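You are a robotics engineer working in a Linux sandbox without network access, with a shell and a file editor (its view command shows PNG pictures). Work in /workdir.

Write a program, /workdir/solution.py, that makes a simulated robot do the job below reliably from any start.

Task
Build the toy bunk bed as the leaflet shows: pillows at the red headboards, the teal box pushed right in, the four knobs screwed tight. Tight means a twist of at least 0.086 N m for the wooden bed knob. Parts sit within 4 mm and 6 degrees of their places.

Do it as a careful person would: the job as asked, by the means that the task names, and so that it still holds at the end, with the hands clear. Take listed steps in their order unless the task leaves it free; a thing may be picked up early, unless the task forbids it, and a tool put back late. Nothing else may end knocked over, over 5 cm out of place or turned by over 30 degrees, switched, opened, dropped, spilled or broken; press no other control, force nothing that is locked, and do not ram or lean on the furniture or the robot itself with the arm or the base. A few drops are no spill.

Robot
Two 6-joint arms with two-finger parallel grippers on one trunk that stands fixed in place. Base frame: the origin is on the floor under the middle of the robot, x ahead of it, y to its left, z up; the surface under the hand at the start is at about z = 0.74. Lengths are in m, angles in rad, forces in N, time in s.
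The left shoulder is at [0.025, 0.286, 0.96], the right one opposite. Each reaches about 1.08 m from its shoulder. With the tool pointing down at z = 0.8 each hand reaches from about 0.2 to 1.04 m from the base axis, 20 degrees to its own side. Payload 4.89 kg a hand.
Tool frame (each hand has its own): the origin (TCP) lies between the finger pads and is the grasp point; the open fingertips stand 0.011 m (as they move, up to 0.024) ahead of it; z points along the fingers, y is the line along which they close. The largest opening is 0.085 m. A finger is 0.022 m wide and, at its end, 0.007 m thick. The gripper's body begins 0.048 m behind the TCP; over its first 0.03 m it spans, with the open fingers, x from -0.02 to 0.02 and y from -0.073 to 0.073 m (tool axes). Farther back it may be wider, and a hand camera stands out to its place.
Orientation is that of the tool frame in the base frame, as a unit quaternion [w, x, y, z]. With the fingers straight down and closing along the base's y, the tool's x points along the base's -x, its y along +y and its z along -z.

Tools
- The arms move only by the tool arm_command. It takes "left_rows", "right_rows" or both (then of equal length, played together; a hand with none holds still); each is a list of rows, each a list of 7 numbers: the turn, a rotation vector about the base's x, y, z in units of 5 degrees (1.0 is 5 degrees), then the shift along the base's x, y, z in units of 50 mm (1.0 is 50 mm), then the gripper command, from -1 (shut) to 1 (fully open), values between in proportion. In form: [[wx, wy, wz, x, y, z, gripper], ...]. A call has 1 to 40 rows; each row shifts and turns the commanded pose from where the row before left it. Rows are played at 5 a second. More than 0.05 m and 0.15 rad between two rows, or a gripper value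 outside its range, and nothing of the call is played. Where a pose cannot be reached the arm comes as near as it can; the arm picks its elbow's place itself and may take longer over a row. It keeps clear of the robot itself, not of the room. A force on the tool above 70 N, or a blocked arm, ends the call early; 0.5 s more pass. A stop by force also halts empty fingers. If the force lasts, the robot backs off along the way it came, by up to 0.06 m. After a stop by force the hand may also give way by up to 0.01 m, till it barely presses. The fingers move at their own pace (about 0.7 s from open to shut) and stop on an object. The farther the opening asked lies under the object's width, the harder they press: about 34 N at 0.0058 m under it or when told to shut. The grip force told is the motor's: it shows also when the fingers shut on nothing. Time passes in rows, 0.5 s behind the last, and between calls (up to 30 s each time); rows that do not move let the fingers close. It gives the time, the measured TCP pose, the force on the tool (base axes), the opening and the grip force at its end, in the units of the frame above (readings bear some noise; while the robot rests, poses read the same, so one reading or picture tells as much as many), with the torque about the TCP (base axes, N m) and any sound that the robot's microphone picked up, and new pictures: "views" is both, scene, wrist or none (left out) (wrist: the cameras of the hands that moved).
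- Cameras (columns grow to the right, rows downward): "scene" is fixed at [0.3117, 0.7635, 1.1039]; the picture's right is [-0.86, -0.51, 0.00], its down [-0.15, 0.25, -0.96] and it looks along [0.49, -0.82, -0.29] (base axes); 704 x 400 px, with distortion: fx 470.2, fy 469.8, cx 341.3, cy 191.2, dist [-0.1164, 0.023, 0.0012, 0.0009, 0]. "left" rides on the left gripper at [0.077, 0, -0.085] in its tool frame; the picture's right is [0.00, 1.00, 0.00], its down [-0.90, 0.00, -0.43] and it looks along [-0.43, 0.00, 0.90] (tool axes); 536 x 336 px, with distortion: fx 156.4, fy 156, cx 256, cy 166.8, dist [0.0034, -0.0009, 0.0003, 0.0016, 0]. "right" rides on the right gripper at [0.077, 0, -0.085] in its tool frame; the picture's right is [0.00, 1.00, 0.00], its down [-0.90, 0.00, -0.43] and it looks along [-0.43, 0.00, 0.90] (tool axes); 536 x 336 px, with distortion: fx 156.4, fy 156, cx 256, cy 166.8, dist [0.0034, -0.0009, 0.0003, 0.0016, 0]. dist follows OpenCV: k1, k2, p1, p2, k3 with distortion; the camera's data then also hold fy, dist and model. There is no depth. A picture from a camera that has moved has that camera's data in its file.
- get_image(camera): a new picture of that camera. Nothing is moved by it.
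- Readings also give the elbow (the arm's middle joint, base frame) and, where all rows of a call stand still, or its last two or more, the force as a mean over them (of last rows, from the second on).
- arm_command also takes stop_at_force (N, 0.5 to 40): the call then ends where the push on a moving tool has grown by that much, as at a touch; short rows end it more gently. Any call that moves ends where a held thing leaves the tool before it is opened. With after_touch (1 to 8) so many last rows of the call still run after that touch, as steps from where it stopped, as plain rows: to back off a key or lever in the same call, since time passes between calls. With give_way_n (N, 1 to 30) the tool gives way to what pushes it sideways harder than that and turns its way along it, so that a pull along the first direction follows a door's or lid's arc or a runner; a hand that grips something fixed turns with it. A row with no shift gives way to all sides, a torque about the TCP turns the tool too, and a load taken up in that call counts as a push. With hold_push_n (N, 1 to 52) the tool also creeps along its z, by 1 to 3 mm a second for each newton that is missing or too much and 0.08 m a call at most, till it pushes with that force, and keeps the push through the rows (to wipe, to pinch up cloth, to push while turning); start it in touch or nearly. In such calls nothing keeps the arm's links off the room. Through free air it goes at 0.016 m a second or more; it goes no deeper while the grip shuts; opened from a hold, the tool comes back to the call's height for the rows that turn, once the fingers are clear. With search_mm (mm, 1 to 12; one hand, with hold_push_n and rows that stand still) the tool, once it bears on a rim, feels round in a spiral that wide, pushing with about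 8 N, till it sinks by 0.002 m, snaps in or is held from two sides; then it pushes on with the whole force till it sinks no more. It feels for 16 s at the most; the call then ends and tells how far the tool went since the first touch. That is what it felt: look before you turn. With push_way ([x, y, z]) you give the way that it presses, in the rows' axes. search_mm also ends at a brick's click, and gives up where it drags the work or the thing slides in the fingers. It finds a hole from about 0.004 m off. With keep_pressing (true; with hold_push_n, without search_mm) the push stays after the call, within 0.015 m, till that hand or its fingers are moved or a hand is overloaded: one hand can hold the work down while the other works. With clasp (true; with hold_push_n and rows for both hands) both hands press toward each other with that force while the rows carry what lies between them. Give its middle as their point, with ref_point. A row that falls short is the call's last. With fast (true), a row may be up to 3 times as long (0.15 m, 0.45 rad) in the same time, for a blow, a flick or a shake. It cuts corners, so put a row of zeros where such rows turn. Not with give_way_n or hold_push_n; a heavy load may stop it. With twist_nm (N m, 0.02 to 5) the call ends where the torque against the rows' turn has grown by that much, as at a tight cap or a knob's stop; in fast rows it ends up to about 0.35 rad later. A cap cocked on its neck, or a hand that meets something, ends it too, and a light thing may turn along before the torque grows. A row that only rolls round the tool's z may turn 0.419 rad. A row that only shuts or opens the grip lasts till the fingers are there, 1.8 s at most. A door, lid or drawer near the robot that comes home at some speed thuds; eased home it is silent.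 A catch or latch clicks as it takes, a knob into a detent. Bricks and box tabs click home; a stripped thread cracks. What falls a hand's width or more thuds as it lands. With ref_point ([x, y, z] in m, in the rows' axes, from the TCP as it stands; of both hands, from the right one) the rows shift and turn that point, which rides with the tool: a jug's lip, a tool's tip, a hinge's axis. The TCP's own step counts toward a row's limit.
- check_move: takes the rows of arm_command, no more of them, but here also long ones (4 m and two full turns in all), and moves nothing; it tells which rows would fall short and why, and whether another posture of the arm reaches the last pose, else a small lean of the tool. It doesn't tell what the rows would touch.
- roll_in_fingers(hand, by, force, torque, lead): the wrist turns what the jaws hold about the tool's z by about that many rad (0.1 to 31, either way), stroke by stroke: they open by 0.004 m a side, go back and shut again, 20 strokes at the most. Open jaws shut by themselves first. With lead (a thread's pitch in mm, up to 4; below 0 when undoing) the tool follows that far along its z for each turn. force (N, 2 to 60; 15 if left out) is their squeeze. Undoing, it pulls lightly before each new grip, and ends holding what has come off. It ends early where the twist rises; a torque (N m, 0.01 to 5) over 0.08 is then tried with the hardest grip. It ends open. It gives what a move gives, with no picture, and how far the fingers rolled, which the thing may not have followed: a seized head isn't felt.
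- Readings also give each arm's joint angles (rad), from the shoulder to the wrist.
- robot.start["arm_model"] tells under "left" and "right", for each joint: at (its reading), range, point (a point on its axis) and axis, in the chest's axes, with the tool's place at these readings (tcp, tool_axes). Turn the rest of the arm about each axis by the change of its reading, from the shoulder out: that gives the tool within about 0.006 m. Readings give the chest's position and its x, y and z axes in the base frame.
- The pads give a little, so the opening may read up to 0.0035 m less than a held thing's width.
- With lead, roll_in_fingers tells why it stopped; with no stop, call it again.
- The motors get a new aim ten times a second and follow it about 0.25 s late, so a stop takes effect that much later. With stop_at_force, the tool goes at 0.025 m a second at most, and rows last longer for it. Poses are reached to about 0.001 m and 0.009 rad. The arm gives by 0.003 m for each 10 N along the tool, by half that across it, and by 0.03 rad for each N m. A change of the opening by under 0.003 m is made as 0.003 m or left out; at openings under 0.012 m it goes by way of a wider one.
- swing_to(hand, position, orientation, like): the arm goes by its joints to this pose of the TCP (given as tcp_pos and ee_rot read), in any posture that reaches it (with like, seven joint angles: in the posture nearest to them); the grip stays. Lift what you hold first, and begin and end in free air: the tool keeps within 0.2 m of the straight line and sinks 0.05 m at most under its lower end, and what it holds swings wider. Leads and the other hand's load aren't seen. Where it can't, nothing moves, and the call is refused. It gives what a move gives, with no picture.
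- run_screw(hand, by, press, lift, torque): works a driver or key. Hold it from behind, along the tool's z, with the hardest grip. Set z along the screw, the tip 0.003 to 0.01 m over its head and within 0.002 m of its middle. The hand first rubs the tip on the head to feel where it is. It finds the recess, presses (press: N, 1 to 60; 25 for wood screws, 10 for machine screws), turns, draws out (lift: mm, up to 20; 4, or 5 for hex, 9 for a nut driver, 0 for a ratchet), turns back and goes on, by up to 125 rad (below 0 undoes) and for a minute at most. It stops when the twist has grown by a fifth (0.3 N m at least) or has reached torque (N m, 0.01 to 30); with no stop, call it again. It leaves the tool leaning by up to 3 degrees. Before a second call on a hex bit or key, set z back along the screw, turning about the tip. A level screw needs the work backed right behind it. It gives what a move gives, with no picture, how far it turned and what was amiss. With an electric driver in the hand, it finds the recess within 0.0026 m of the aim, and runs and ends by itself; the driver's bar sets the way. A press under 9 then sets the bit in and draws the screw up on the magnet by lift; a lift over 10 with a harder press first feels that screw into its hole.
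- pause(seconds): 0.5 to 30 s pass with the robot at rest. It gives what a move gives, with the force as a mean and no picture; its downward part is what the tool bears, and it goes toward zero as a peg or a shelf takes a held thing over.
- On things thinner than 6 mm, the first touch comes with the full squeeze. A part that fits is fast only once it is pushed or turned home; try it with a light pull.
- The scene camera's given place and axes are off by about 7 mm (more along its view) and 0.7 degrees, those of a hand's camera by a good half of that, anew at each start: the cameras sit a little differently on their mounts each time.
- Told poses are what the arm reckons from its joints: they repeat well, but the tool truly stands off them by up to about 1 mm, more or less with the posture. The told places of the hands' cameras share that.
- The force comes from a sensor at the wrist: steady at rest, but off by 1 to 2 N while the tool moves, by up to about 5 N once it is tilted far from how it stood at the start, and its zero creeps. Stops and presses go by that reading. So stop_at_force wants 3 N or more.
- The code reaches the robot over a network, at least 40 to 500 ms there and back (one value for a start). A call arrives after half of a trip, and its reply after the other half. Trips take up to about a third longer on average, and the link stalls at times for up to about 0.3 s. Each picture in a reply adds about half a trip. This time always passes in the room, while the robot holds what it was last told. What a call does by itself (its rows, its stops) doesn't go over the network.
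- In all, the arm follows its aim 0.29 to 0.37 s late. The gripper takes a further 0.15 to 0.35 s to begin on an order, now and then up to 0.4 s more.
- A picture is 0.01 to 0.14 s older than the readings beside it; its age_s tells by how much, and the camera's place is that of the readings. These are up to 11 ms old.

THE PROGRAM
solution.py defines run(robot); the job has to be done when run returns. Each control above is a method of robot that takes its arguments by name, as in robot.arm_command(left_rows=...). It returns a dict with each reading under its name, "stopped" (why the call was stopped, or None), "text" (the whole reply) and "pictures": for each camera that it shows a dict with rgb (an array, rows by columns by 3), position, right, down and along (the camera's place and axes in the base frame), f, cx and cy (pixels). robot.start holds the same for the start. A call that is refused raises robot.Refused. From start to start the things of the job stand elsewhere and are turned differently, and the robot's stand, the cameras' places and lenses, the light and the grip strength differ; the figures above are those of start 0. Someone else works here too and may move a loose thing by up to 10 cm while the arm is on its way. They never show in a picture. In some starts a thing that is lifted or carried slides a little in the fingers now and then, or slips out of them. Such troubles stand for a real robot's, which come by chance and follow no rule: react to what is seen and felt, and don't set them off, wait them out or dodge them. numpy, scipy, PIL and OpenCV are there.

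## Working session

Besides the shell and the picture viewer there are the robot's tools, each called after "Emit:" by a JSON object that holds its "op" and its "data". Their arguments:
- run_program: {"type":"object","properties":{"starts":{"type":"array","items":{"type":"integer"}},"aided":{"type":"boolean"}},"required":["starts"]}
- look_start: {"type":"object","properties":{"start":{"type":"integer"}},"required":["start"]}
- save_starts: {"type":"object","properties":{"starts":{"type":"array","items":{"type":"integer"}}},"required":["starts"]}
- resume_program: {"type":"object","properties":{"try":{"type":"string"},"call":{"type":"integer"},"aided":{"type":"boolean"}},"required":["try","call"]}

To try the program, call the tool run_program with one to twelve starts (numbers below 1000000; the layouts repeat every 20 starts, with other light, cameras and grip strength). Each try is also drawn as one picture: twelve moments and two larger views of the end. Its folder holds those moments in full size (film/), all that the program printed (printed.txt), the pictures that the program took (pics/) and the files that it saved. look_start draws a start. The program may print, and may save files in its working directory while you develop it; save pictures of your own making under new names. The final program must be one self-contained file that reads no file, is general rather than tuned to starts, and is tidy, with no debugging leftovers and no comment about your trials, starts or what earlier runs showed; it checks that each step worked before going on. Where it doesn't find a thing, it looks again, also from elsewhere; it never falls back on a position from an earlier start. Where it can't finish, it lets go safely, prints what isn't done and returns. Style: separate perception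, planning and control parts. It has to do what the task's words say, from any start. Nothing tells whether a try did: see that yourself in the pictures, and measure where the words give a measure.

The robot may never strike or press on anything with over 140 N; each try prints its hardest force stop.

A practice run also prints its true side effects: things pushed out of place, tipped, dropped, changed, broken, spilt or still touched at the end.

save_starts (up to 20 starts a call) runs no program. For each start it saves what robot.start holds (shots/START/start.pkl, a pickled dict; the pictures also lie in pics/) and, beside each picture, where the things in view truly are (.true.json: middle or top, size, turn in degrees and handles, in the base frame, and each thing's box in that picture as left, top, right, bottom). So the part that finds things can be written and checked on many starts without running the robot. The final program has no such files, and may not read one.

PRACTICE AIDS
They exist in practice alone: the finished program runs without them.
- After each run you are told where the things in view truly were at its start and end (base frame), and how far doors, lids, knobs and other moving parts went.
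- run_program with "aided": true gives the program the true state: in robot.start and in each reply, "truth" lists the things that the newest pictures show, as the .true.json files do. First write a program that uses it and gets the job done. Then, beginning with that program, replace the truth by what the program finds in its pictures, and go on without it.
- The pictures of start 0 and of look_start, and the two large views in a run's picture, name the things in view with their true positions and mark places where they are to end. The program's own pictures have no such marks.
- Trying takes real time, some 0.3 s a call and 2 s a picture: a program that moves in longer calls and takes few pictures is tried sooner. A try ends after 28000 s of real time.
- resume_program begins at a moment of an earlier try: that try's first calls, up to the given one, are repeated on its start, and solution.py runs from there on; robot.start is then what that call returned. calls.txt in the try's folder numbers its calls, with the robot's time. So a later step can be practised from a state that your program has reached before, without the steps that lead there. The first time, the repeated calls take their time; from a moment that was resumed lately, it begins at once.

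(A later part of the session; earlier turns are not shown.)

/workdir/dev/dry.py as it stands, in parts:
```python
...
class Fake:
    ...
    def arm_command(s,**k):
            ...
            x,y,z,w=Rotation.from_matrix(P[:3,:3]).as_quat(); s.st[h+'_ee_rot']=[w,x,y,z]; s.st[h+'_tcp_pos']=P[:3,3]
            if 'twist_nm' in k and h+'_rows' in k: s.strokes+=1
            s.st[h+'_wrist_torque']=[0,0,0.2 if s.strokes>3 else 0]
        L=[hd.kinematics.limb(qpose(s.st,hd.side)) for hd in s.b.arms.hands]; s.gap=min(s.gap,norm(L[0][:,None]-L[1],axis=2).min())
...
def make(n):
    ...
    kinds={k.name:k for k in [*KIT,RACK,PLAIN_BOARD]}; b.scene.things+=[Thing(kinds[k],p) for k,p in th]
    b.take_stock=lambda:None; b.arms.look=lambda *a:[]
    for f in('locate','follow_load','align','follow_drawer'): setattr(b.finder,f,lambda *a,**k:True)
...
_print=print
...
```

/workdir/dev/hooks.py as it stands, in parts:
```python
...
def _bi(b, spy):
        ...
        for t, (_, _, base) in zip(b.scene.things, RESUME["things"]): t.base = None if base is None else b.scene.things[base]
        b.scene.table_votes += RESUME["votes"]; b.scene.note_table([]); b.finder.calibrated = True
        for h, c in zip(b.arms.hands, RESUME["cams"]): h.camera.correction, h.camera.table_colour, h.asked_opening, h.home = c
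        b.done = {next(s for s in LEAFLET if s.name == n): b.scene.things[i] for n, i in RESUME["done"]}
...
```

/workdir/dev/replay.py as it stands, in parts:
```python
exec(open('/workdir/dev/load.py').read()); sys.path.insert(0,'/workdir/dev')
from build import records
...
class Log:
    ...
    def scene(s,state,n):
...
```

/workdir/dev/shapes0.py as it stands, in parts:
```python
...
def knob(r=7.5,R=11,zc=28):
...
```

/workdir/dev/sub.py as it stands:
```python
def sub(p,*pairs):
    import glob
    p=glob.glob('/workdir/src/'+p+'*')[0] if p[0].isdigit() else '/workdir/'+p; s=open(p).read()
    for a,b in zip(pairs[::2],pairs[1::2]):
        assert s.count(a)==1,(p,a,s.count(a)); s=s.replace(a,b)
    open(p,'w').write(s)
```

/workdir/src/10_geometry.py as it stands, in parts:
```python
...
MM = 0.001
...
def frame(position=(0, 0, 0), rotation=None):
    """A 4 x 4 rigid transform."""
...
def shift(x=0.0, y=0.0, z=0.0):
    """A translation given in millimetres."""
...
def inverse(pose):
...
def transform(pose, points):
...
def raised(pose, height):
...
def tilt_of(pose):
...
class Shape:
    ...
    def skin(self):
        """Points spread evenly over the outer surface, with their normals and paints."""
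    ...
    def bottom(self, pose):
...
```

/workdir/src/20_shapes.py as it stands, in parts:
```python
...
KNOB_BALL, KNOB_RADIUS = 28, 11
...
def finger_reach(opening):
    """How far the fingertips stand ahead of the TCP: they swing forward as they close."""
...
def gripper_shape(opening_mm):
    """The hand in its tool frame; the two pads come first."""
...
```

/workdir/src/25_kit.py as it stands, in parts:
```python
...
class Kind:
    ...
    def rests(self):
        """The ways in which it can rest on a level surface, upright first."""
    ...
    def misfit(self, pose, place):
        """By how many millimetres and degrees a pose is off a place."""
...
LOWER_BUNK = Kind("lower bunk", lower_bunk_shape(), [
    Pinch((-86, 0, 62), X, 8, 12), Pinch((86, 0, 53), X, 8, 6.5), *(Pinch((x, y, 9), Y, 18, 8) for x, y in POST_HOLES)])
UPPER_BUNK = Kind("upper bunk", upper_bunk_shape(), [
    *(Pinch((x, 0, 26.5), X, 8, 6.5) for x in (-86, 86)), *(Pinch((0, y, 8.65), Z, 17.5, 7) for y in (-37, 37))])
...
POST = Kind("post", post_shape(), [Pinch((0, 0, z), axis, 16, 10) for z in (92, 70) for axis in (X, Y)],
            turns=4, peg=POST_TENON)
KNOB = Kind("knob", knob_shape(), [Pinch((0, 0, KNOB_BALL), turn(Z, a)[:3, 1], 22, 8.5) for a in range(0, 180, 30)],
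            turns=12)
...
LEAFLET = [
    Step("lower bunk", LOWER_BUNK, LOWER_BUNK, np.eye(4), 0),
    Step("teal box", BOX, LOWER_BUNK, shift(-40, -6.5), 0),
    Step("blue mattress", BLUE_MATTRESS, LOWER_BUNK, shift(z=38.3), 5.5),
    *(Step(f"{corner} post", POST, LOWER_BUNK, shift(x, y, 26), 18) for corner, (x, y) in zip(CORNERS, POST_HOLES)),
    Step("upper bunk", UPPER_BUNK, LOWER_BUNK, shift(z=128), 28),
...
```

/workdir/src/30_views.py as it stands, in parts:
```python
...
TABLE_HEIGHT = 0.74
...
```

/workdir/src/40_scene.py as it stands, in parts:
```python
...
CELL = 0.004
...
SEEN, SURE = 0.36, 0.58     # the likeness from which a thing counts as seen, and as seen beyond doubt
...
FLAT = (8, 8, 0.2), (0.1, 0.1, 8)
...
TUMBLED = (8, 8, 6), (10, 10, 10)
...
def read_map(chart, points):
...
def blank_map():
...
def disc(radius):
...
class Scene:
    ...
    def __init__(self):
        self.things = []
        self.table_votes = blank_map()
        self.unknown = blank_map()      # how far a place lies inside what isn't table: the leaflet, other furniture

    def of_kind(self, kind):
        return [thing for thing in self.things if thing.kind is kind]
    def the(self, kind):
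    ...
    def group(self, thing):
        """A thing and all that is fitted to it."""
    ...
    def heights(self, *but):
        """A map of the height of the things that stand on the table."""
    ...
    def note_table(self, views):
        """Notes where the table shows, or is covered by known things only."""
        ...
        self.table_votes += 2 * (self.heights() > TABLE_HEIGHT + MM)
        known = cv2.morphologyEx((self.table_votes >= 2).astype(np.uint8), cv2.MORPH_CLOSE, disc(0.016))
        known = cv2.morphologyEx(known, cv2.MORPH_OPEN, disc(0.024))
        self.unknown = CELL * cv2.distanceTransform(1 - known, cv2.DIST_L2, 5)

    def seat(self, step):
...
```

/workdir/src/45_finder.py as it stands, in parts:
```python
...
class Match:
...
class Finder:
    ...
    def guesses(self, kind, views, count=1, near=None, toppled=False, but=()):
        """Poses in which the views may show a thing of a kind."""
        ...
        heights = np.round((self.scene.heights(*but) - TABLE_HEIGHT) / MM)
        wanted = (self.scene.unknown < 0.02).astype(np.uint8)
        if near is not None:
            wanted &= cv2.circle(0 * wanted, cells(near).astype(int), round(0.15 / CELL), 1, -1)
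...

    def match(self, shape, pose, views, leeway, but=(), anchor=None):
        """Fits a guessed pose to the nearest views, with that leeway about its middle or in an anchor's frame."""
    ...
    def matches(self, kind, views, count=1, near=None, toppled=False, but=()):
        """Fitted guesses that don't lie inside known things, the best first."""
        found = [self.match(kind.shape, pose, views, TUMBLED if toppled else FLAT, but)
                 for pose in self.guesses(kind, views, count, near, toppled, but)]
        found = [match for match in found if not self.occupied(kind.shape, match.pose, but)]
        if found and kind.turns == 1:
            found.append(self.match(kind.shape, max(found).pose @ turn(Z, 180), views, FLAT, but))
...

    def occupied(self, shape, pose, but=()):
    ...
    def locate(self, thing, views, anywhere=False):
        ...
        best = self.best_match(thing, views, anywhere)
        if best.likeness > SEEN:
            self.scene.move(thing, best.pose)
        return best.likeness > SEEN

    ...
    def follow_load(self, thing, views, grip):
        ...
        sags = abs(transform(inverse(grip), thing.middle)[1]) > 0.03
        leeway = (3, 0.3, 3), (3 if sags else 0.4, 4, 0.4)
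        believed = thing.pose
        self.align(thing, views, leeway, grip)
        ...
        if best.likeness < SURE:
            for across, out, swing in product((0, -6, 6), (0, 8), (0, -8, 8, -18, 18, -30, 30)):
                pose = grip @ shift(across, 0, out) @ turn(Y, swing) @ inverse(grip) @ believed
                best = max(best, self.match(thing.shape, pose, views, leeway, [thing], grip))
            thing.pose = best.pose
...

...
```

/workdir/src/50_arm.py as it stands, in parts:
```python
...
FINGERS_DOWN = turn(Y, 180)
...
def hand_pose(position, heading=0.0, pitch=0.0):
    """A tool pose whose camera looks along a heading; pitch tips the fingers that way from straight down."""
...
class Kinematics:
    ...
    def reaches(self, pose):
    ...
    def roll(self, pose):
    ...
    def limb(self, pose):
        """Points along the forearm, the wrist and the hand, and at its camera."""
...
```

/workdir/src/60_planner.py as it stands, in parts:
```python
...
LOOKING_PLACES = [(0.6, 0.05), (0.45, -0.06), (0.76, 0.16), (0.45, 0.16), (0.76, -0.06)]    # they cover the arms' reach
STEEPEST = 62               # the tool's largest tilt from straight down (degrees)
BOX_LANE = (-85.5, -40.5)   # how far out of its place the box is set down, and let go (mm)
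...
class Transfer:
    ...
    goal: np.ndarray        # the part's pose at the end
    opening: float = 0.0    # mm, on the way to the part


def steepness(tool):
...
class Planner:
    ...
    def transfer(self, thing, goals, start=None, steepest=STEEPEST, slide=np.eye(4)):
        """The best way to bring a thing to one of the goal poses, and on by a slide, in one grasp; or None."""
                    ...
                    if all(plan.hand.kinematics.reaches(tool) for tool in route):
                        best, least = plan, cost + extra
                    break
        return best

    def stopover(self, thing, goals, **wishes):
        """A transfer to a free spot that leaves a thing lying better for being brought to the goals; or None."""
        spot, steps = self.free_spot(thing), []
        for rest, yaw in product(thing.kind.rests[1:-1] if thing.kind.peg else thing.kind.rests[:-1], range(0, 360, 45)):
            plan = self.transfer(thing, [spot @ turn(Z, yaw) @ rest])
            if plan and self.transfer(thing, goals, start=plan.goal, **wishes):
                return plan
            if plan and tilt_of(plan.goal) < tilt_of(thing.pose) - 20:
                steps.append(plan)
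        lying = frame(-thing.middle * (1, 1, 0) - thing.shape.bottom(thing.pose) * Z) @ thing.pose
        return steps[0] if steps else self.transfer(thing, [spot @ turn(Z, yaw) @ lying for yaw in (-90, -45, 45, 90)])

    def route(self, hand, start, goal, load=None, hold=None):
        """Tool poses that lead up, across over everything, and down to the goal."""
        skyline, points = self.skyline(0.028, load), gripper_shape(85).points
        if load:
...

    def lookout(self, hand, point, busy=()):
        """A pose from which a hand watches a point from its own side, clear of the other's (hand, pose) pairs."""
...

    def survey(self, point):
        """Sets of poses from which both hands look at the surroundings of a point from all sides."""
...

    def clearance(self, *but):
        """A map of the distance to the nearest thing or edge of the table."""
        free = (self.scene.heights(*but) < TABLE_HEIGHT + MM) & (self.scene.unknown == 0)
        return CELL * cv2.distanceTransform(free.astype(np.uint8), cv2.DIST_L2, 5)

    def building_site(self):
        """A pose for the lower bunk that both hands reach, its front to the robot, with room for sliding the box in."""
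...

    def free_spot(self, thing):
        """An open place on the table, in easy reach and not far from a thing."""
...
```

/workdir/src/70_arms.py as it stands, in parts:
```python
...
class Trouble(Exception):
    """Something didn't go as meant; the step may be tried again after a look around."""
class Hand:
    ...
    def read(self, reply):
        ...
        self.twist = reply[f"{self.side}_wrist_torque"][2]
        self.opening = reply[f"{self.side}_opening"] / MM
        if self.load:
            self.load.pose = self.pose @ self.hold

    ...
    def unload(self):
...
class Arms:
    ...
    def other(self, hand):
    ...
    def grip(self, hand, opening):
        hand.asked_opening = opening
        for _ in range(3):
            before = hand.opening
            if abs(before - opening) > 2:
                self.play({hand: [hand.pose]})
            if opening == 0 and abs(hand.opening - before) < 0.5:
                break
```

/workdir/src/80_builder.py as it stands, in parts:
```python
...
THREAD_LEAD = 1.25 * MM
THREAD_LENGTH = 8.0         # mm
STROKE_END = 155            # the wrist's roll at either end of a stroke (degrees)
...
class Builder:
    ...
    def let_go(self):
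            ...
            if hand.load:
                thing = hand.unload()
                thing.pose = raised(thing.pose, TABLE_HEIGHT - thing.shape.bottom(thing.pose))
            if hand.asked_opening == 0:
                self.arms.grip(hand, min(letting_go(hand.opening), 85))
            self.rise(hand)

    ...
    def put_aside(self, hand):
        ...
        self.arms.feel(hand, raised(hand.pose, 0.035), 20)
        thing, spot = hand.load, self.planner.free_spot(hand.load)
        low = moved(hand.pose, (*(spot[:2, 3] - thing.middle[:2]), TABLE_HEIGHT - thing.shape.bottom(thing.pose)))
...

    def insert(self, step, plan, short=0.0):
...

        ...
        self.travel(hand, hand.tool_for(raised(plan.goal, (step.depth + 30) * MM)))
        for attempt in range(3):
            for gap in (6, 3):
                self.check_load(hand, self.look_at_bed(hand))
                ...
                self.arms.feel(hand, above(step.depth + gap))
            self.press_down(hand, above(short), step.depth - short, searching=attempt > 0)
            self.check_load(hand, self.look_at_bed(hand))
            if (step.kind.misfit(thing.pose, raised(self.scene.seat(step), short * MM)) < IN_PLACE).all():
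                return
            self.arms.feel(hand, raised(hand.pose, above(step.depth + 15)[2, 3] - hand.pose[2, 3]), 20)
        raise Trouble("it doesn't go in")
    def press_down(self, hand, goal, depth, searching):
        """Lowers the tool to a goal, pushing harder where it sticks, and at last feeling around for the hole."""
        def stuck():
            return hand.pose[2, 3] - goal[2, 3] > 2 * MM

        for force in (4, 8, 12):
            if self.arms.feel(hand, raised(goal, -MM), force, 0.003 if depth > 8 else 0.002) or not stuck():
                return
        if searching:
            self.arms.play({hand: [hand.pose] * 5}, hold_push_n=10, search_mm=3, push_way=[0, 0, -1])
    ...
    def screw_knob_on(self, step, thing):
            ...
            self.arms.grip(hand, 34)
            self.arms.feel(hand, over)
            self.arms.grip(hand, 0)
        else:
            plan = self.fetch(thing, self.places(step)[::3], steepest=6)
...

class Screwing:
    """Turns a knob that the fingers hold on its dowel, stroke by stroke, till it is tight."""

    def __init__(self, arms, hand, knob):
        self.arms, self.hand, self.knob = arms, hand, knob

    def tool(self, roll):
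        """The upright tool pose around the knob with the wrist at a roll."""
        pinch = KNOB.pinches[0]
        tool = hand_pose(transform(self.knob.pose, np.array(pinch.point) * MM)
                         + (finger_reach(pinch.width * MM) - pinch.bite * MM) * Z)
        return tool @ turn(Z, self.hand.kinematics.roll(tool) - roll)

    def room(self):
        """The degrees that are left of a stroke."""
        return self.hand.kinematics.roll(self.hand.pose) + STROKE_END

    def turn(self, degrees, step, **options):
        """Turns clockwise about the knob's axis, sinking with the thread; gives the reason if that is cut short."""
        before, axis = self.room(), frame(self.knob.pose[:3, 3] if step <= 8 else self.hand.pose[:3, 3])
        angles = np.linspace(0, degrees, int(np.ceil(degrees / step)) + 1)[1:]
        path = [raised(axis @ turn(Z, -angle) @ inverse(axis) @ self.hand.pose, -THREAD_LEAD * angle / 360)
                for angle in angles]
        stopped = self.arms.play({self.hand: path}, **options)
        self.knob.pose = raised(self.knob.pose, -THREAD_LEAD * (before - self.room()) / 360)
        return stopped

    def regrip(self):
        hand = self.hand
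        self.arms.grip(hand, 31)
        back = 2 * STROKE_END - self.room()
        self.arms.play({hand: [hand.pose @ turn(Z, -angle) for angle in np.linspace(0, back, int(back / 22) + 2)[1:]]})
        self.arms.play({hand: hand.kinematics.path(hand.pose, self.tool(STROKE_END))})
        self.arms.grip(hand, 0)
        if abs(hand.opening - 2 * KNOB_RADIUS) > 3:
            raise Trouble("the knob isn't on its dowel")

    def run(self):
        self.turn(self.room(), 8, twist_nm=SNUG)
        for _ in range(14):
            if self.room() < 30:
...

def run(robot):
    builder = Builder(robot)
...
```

```bash
cd /workdir && cat > /tmp/e.py <<'E'
import sys; sys.path.insert(0,'/workdir/dev')
from sub import sub
sub('40','''        self.table_votes = blank_map()
        self.unknown = blank_map()      # how far a place lies inside what isn't table: the leaflet, other furniture
''','''        self.table_votes = blank_map()
        self.table = np.ones_like(self.table_votes, np.uint8)
        self.unknown = blank_map()      # how far a place lies inside what may be in the way: the leaflet, furniture
''','''        known = cv2.morphologyEx((self.table_votes >= 2).astype(np.uint8), cv2.MORPH_CLOSE, disc(0.016))
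        known = cv2.morphologyEx(known, cv2.MORPH_OPEN, disc(0.024))
        self.unknown = CELL * cv2.distanceTransform(1 - known, cv2.DIST_L2, 5)
''','''        table = cv2.morphologyEx((self.table_votes >= 2).astype(np.uint8), cv2.MORPH_CLOSE, disc(0.016))
        self.table = cv2.morphologyEx(table, cv2.MORPH_OPEN, disc(0.024))
        before_table = (self.table.cumsum(1) == 0) & (self.table.sum(1, keepdims=True) * CELL > 0.2)
        self.unknown = CELL * cv2.distanceTransform(1 - (self.table | before_table), cv2.DIST_L2, 5)

    def upheld(self, thing, pose):
        """A fitted pose, lifted out of what it has sunk into by a little."""
        corners = transform(pose, thing.shape.corners)
        sunk = read_map(cv2.erode(self.heights(*self.group(thing)), disc(CELL)), corners) - corners[:, 2]
        return raised(pose, sunk[sunk < 4 * MM].max(initial=0))
''')
sub('45','''        wanted = (self.scene.unknown < 0.02).astype(np.uint8)
''','''        wanted = cv2.dilate(self.scene.table, disc(0.02))
''','''        leeway = (3, 0.3, 3), (3 if sags else 0.4, 4, 0.4)
''','''        leeway = (3, 0.3, 3), 5 if thing.kind.round else (3 if sags else 0.4, 4, 0.4)
''','''            for across, out, swing in product((0, -6, 6), (0, 8), (0, -8, 8, -18, 18, -30, 30)):
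                pose = grip @ shift(across, 0, out) @ turn(Y, swing) @ inverse(grip) @ believed
''','''            tips = (0, -14, 14) if thing.kind.round else (0,)
            for across, out, swing, tip in product((0, -6, 6), (0, 8), (0, -8, 8, -18, 18, -30, 30), tips):
                pose = grip @ shift(across, 0, out) @ turn(Y, swing) @ turn(X, tip) @ inverse(grip) @ believed
''')
sub('70','''        self.opening = reply[f"{self.side}_opening"] / MM
''','''        self.opening = reply[f"{self.side}_opening"] / MM
        self.squeeze = reply[f"{self.side}_grasp_force"]
''','''        hand.asked_opening = opening
        for _ in range(3):
            before = hand.opening
            if abs(before - opening) > 2:
                self.play({hand: [hand.pose]})
            if opening == 0 and abs(hand.opening - before) < 0.5:
                break
''','''        """Opens the fingers to so many millimetres, or shuts them."""
        hand.asked_opening = opening
        for _ in range(3):
            if abs(hand.opening - opening) > 2 and (opening or hand.squeeze < 10):
                self.play({hand: [hand.pose]})
''')
s=open('/workdir/src/80_builder.py').read()
a=s.index('class Screwing:'); b=s.index('def run(robot):')
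s=s[:a]+'''class Screwing:
    """Turns a knob on its dowel, stroke by stroke, till it is tight."""

    def __init__(self, arms, hand, knob):
        self.arms, self.hand, self.knob = arms, hand, knob
        self.idle_twists = []       # what the wrist's sensor reads while nothing is being turned

    def twist(self):
        return self.hand.twist - np.mean(self.idle_twists[-9:])

    def tool(self, roll):
        """The upright tool pose around the knob with the wrist at a roll."""
        pinch = KNOB.pinches[0]
        tool = hand_pose(transform(self.knob.pose, np.array(pinch.point) * MM)
                         + (finger_reach(pinch.width * MM) - pinch.bite * MM) * Z)
        return tool @ turn(Z, self.hand.kinematics.roll(tool) - roll)

    def room(self):
        """The degrees that are left of a stroke."""
        return self.hand.kinematics.roll(self.hand.pose) + STROKE_END

    def turn(self, degrees, step, **options):
        """Turns clockwise, sinking with the thread; gives the reason if that is cut short."""
        before, axis = self.room(), frame(self.knob.pose[:3, 3] if step <= 8 else self.hand.pose[:3, 3])
        angles = np.linspace(0, degrees, int(np.ceil(degrees / step)) + 1)[1:]
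        path = [raised(axis @ turn(Z, -angle) @ inverse(axis) @ self.hand.pose, -THREAD_LEAD * angle / 360)
                for angle in angles]
        stopped = self.arms.play({self.hand: path}, **options)
        self.knob.pose = raised(self.knob.pose, -THREAD_LEAD * (before - self.room()) / 360)
        return stopped

    def regrip(self):
        """Lets go, winds the wrist back and takes hold again."""
        hand, back = self.hand, 2 * STROKE_END - self.room()
        self.arms.grip(hand, 31)
        self.idle_twists.append(hand.twist)
        path = [hand.pose @ turn(Z, -angle) for angle in np.linspace(0, back, int(abs(back) / 22) + 2)[1:]]
        self.arms.play({hand: path + hand.kinematics.path(path[-1], self.tool(STROKE_END))})
        self.idle_twists.append(hand.twist)
        self.arms.grip(hand, 0)
        self.idle_twists.append(hand.twist)
        if abs(hand.opening - 2 * KNOB_RADIUS) > 3:
            raise Trouble("the knob isn't on its dowel")

    def start(self):
        """Gives the knob its first turn with the grip that it was brought in, however that leans."""
        self.turn(np.clip(self.room(), 8, 240), 8, twist_nm=2 * SNUG)

    def finish(self):
        for _ in range(16):
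            self.regrip()
            if (self.turn(self.room(), 20, twist_nm=1.5 * SNUG) or self.twist() > SNUG) and self.tighten():
                return
        raise Trouble("the knob doesn't get tight")

    def tighten(self):
        """Turns on by small steps while the knob bears, and tells whether it got tight."""
        twists = [0.0]
        while len(twists) < 20 and (len(twists) < 6 or max(twists[-3:]) > SNUG):
            if self.room() < -8:
                self.regrip()
            self.turn(4, 2)
            twists.append(self.twist())
            if min(twists[-2:]) > TIGHT:
                return True
        return np.median(twists[-5:]) > 0.8 * TIGHT


'''+s[b:]
open('/workdir/src/80_builder.py','w').write(s)
sub('80','''            self.arms.feel(hand, over)
            self.arms.grip(hand, 0)
''','''            self.arms.feel(hand, over)
''','''            hand.unload()
        Screwing(self.arms, hand, thing).run()
''','''            hand.unload()
            thing.pose = raised(self.scene.seat(step), THREAD_LENGTH * MM)
            Screwing(self.arms, hand, thing).start()
        Screwing(self.arms, hand, thing).finish()
''','THREAD_LENGTH = 8.0 ','THREAD_LENGTH = 7.6 ',
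'''        for attempt in range(3):
            for gap in (6, 3):''','''        for attempt in range(4):
            for gap in (6, 3):''','''searching=attempt > 0)
            self.check_load(hand, self.look_at_bed(hand))
            if (step.kind.misfit(thing.pose, raised(self.scene.seat(step), short * MM)) < IN_PLACE).all():
                return
''','''searching=attempt > 1)
            self.check_load(hand, self.look_at_bed(hand))
            place = raised(self.scene.seat(step), short * MM)
            entered = thing.pose[2, 3] - place[2, 3] < (step.depth - short) / 2 * MM
            if entered and (step.kind.misfit(thing.pose, place) < IN_PLACE).all():
                return
''','''        def stuck():
            return hand.pose[2, 3] - goal[2, 3] > 2 * MM

        for force in (4, 8, 12):
            if self.arms.feel(hand, raised(goal, -MM), force, 0.003 if depth > 8 else 0.002) or not stuck():
                return
''','''        for force in (4, 8, 12) if depth > 4 else (4,):
            self.arms.feel(hand, raised(goal, -MM), force, 0.003 if depth > 8 else 0.002)
            if hand.pose[2, 3] - goal[2, 3] < min(2, depth / 2) * MM:
                return
''')
E
python3 /tmp/e.py
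```

```text
(no output)
```

```bash
cd /workdir && cat > /tmp/e.py <<'E'
import sys; sys.path.insert(0,'/workdir/dev')
from sub import sub
sub('80','''            thing.pose = raised(self.scene.seat(step), THREAD_LENGTH * MM)
''','','''    def tool(self, roll):
        """The upright tool pose around the knob with the wrist at a roll."""
        pinch = KNOB.pinches[0]
        tool = hand_pose(transform(self.knob.pose, np.array(pinch.point) * MM)
                         + (finger_reach(pinch.width * MM) - pinch.bite * MM) * Z)
''','''    def ball(self):
        return transform(self.knob.pose, KNOB_BALL * MM * Z)

    def tool(self, roll):
        """The upright tool pose around the knob with the wrist at a roll."""
        pinch = KNOB.pinches[0]
        tool = hand_pose(self.ball() + (finger_reach(pinch.width * MM) - pinch.bite * MM) * Z)
''','frame(self.knob.pose[:3, 3] if step <= 8 else self.hand.pose[:3, 3])','frame(self.ball() if step <= 8 else self.hand.pose[:3, 3])')
sub('45','''        found = [self.match(kind.shape, pose, views, TUMBLED if toppled else FLAT, but)
                 for pose in self.guesses(kind, views, count, near, toppled, but)]
        found = [match for match in found if not self.occupied(kind.shape, match.pose, but)]
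''','''        guesses = self.guesses(kind, views, count, near, toppled, but)
        found = [self.match(kind.shape, pose, views, FLAT, but) for pose in guesses]
        for pose in guesses if toppled else ():
            leaning = self.match(kind.shape, pose, views, TUMBLED, but)
            found.append(Match(leaning.likeness - 0.03, leaning.pose))
        found = [match for match in found if not self.occupied(kind.shape, match.pose, but)]
''','''        if best.likeness > SEEN:
            self.scene.move(thing, best.pose)
''','''        if best.likeness > SEEN:
            self.scene.move(thing, self.scene.upheld(thing, best.pose))
''')
s=open('/workdir/src/60_planner.py').read()
a=s.index('    def stopover('); b=s.index('    def route(')
s=s[:a]+'''    def stopover(self, thing, goals, **wishes):
        """A transfer to a free spot that leaves a thing lying better for being brought to the goals; or None."""
        lying = frame(-thing.middle * (1, 1, 0) - thing.shape.bottom(thing.pose) * Z) @ thing.pose
        options = []
        for spot in self.free_spots(thing):
            for rest, yaw in product(thing.kind.rests[1 if thing.kind.peg else 0:], range(0, 360, 45)):
                plan = tilt_of(rest) < tilt_of(lying) + 30 and self.transfer(thing, [spot @ turn(Z, yaw) @ rest])
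                if plan:
                    onward = self.transfer(thing, goals, start=plan.goal, **wishes)
                    options.append((plan.cost + (onward.cost if onward else 100 + tilt_of(rest)), plan))
            if any(cost < 100 for cost, _ in options):
                break
        return min(options, key=lambda option: option[0], default=(0, None))[1]

'''+s[b:]
a=s.index('    def lookout('); b=s.index('    def survey(')
s=s[:a]+'''    def lookout(self, hand, point, busy):
        """A pose from which a hand watches a point from its own side, clear of the other's (hand, pose) pairs."""
        skyline = self.skyline(0.02)
        taken = np.vstack([other.kinematics.limb(tool) for other, tool in busy])

        def safe(tool):
            corners = transform(tool, gripper_shape(15).points)
            return (hand.kinematics.reaches(tool) and tool[0, 3] > 0.28
                    and read_map(self.scene.unknown, tool[:3, 3]) < 0.05
                    and (corners[:, 2] > read_map(skyline, corners) + 0.01).all())

        def room(tool):
            return min(norm(hand.kinematics.limb(tool)[:, None] - taken, axis=2).min(), ARMS_APART)

        tools = [frame((*point[:2], TABLE_HEIGHT + lift)) @ turn(Z, hand.sign * bearing) @ frame(hand.sign * reach * Y)
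                 @ turn(X, -18 * hand.sign) @ FINGERS_DOWN
                 for reach, lift, bearing in product((0.27, 0.33, 0.42), (0.22, 0.28), (25, 10, -5, 45, -25, 65))]
        parked = [hand_pose((x, hand.sign * y, 1.05), -25 * hand.sign) for x, y in ((0.32, 0.4), (0.26, 0.48))]
        return max([*filter(safe, tools), *parked], key=room)

'''+s[b:]
a=s.index('    def free_spot(')
s=s[:a]+'''    def free_spots(self, thing):
        """Open places on the table, in easy reach and not far from a thing; the best comes first."""
        spots = np.array(list(product(np.arange(0.38, 0.8, 0.01), np.arange(-0.3, 0.35, 0.01), [TABLE_HEIGHT])))
        room = read_map(self.clearance(thing), spots) - thing.shape.radius
        crowding = np.mean([read_map(self.skyline(margin, thing), spots) for margin in (0.08, 0.14, 0.2)], axis=0)
        merit = np.minimum(room, 0.05) - 0.3 * crowding - 0.05 * norm(spots - thing.middle, axis=1)
        for _ in range(3):
            best = spots[merit.argmax()]
            yield frame(best)
            merit[(norm(spots - best, axis=1) < 0.12) | (room < 0.005)] = -np.inf
            if merit.max() == -np.inf:
                return
'''
open('/workdir/src/60_planner.py','w').write(s)
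sub('60','''    opening: float = 0.0    # mm, on the way to the part
''','''    opening: float = 0.0    # mm, on the way to the part
    cost: float = np.inf
''','''                        best, least = plan, cost + extra
''','''                        best = plan
                        least = plan.cost = cost + extra
''','''STEEPEST = 62 ''','''ARMS_APART = 0.18
STEEPEST = 62 ''','(self.scene.unknown == 0)','(self.scene.table > 0)')
sub('80','self.planner.free_spot(hand.load)','next(self.planner.free_spots(hand.load))')
sub('dev/dry.py',"    b.take_stock=","    b.scene.note_table([])\n    b.take_stock=","            if 'twist_nm' in k and","            s.st[h+'_grasp_force']=30*(hand.asked_opening==0)\n            if 'twist_nm' in k and","0.2 if s.strokes>3 else 0","0.2 if s.strokes>3 and hand.asked_opening==0 and len(k.get(h+'_rows',[]))>1 else 0")
E
python3 /tmp/e.py; cat > dev/dry2.py <<'E'
"""planner test with toppled parts: dry2.py scene seed"""
exec(open('/workdir/dev/dry.py').read().split("if __name__")[0])
only=os.environ.get('ONLY','')
for n in sys.argv[1:]:
    rng=np.random.default_rng(int(n)+int(os.environ.get('SEED',0))); b=make(n); carry=b.carry_out
    for step in LEAFLET:
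        t=b.choose(step); k=t.kind
        if k is LOWER_BUNK: t.pose=b.planner.building_site(); b.done[step]=t; continue
        if k is not UPPER_BUNK and only in step.name:
            H=b.scene.heights(t)
            for _ in range(500):
                p=t.middle+rng.random()*(b.scene.seat(step)[:3,3]-t.middle)+rng.normal(0,0.04,3); z=read_map(H,p)
                P=frame((*p[:2],z))@turn(Z,rng.uniform(0,360))@k.rests[{POST:1,KNOB:1}.get(k,2 if k.peg else -1)]
                if np.ptp(read_map(H,transform(P,k.shape.skin[0])))<0.001 and read_map(b.scene.table,transform(P,k.shape.corners)).all(): break
            t.pose=P
            try: carry(step,t)
            except Trouble as e: _print('   FAIL',e,(t.middle*1000),'bed',b.scene.the(LOWER_BUNK).middle*1000)
            for h in b.arms.hands:
                if h.load: h.unload()
        t.pose=b.scene.seat(step); t.base=b.scene.the(step.base); b.done[step]=t
E
export OMP_NUM_THREADS=1; (python3 dev/dry2.py 20 > /tmp/o1 2>&1 & python3 dev/dry2.py 21 > /tmp/o2 2>&1; wait); cat /tmp/o1 /tmp/o2 | cut -c1-230
```

```text
20 teal box  r[25,-17,-147]>[-17,58,-110] t[0,-7,-6] +6 l[1,-60,89]>[-25,17,32] t[0,-33,23] +14   4s
20 blue mattress  r[-24,-12,156]>[-40,-49,-42] t[-8,0,-6] +14 l[60,-1,1]>[-7,-29,-75] t[-15,0,26] +14   4s
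20 back head post  l[-15,-3,-12]>[5,14,110] t[-20,0,88] +14 l[-1,-45,92]>[-42,17,18] t[-19,0,102] +14   
20 back foot post    6s
   FAIL no hand can take the post as it lies [ 773. -140.  771.] bed [552.  30. 779.]
20 front head post  r[-13,-27,117]>[-30,55,55] t[-21,0,99] +14   
20 front foot post  r[0,0,16]>[0,0,-9] t[-18,0,70] +10 r[45,5,-5]>[-39,-24,-27] t[-19,0,80] +14   
20 back head knob  r[11,-3,139]>[-10,4,-34] t[-19,1,28] +14 l[25,-18,170]>[-22,-57,116] t[-20,8,37] +10 l[0,0,-29]>[0,0,17] t[0,0,44] +14   5s
20 back foot knob    4s
   FAIL no hand can take the knob as it lies [641. -95. 750.] bed [552.  30. 779.]
20 front head knob  r[-30,9,-29]>[60,-5,3] t[-20,8,37] +10 r[0,0,-21]>[0,0,-8] t[0,0,44] +14   
20 front foot knob  r[-10,28,116]>[-29,-9,29] t[-22,9,25] +10 l[8,8,81]>[-10,4,-36] t[-19,1,28] +14 r[9,39,-62]>[-14,43,70] t[-18,1,40] +10 l[0,0,-14]>[0,0,4] t[0,0,44] +14 bad 9  7s
20 yellow mattress  l[-32,28,37]>[45,3,-3] t[-12,0,-5] +14 r[-38,-50,-44]>[20,-23,46] t[-15,0,26] +14   
20 long rail  l[-30,1,2]>[1,-60,89] t[31,-24,33] +10 l[-28,10,18]>[-5,-60,96] t[-18,0,49] +14   
20 short rail  l[13,-7,-153]>[-6,14,66] t[9,-24,33] +14 l[-39,-24,154]>[-39,24,27] t[0,-18,47] +14   
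20 ladder  r[0,0,-39]>[0,0,-61] t[0,-19,152] +14 r[-7,-45,100]>[-37,-28,-32] t[0,-21,163] +14   
21 teal box  r[45,-5,5]>[-42,19,20] t[0,-30,-5] +14 l[44,-46,36]>[-16,25,56] t[0,-33,23] +14   4s
21 blue mattress  l[-11,-40,-74]>[28,-37,48] t[-70,0,-5] +14 l[1,60,-89]>[-15,-26,-58] t[-15,0,26] +14   5s
21 back head post  r[44,8,-8]>[-32,-33,-41] t[-19,0,102] +10   
21 back foot post  r[4,-30,82]>[16,26,-58] t[-21,0,63] +6 l[-41,-21,-22]>[-27,-38,129] t[-19,0,102] +14   
21 front head post  r[-17,-58,110]>[-20,-23,-48] t[-16,0,105] +6   
21 front foot post  r[0,0,-6]>[0,0,20] t[-18,0,70] +14 l[30,-35,45]>[-24,40,56] t[-19,0,102] +14   
21 back head knob  r[51,21,-5]>[-29,10,17] t[-15,1,42] +14 l[0,0,5]>[0,0,-28] t[0,0,44] +14   
21 back foot knob    5s
   FAIL no hand can take the knob as it lies [ 487. -256.  750.] bed [401. -60. 779.]
21 front head knob  r[21,14,170]>[45,45,-35] t[-19,1,37] +10 r[0,0,-10]>[0,0,20] t[0,0,44] +14   
21 front foot knob  r[39,-1,15]>[-18,-42,-64] t[-18,1,40] +10 r[0,0,-13]>[0,0,8] t[0,0,44] +14   
21 yellow mattress  l[45,20,-19]>[-42,-19,-20] t[11,0,-6] +14 r[45,45,-35]>[-8,29,74] t[15,0,26] +14   4s
21 long rail  r[45,6,-6]>[-9,44,77] t[-53,-23,33] +14 l[29,-10,17]>[-26,-56,-60] t[-18,0,49] +14   
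21 short rail  r[45,7,-7]>[-31,-35,-43] t[0,-18,47] +14   
21 ladder  r[29,-36,46]>[-34,-31,-38] t[0,-21,163] +14   
```

```bash
cd /workdir && export OMP_NUM_THREADS=1; python3 dev/dry.py 22 | cut -c1-120 | tail -7; python3 dev/build.py dev
```

```text
22 front head knob  r[0,0,21]>[0,0,-12] t[0,0,44] +14   
22 front foot knob  r[0,0,-13]>[0,0,31] t[0,0,44] +14   
22 yellow mattress  l[0,0,-91]>[0,0,-64] t[0,0,28] +14   
22 long rail  r[0,0,-105]>[0,0,57] t[0,0,57] +14   
22 short rail  r[0,0,72]>[0,0,51] t[0,0,57] +14   
22 ladder  r[0,0,87]>[0,0,57] t[0,0,172] +14   
22 site [510.  50.] rows 2789
```

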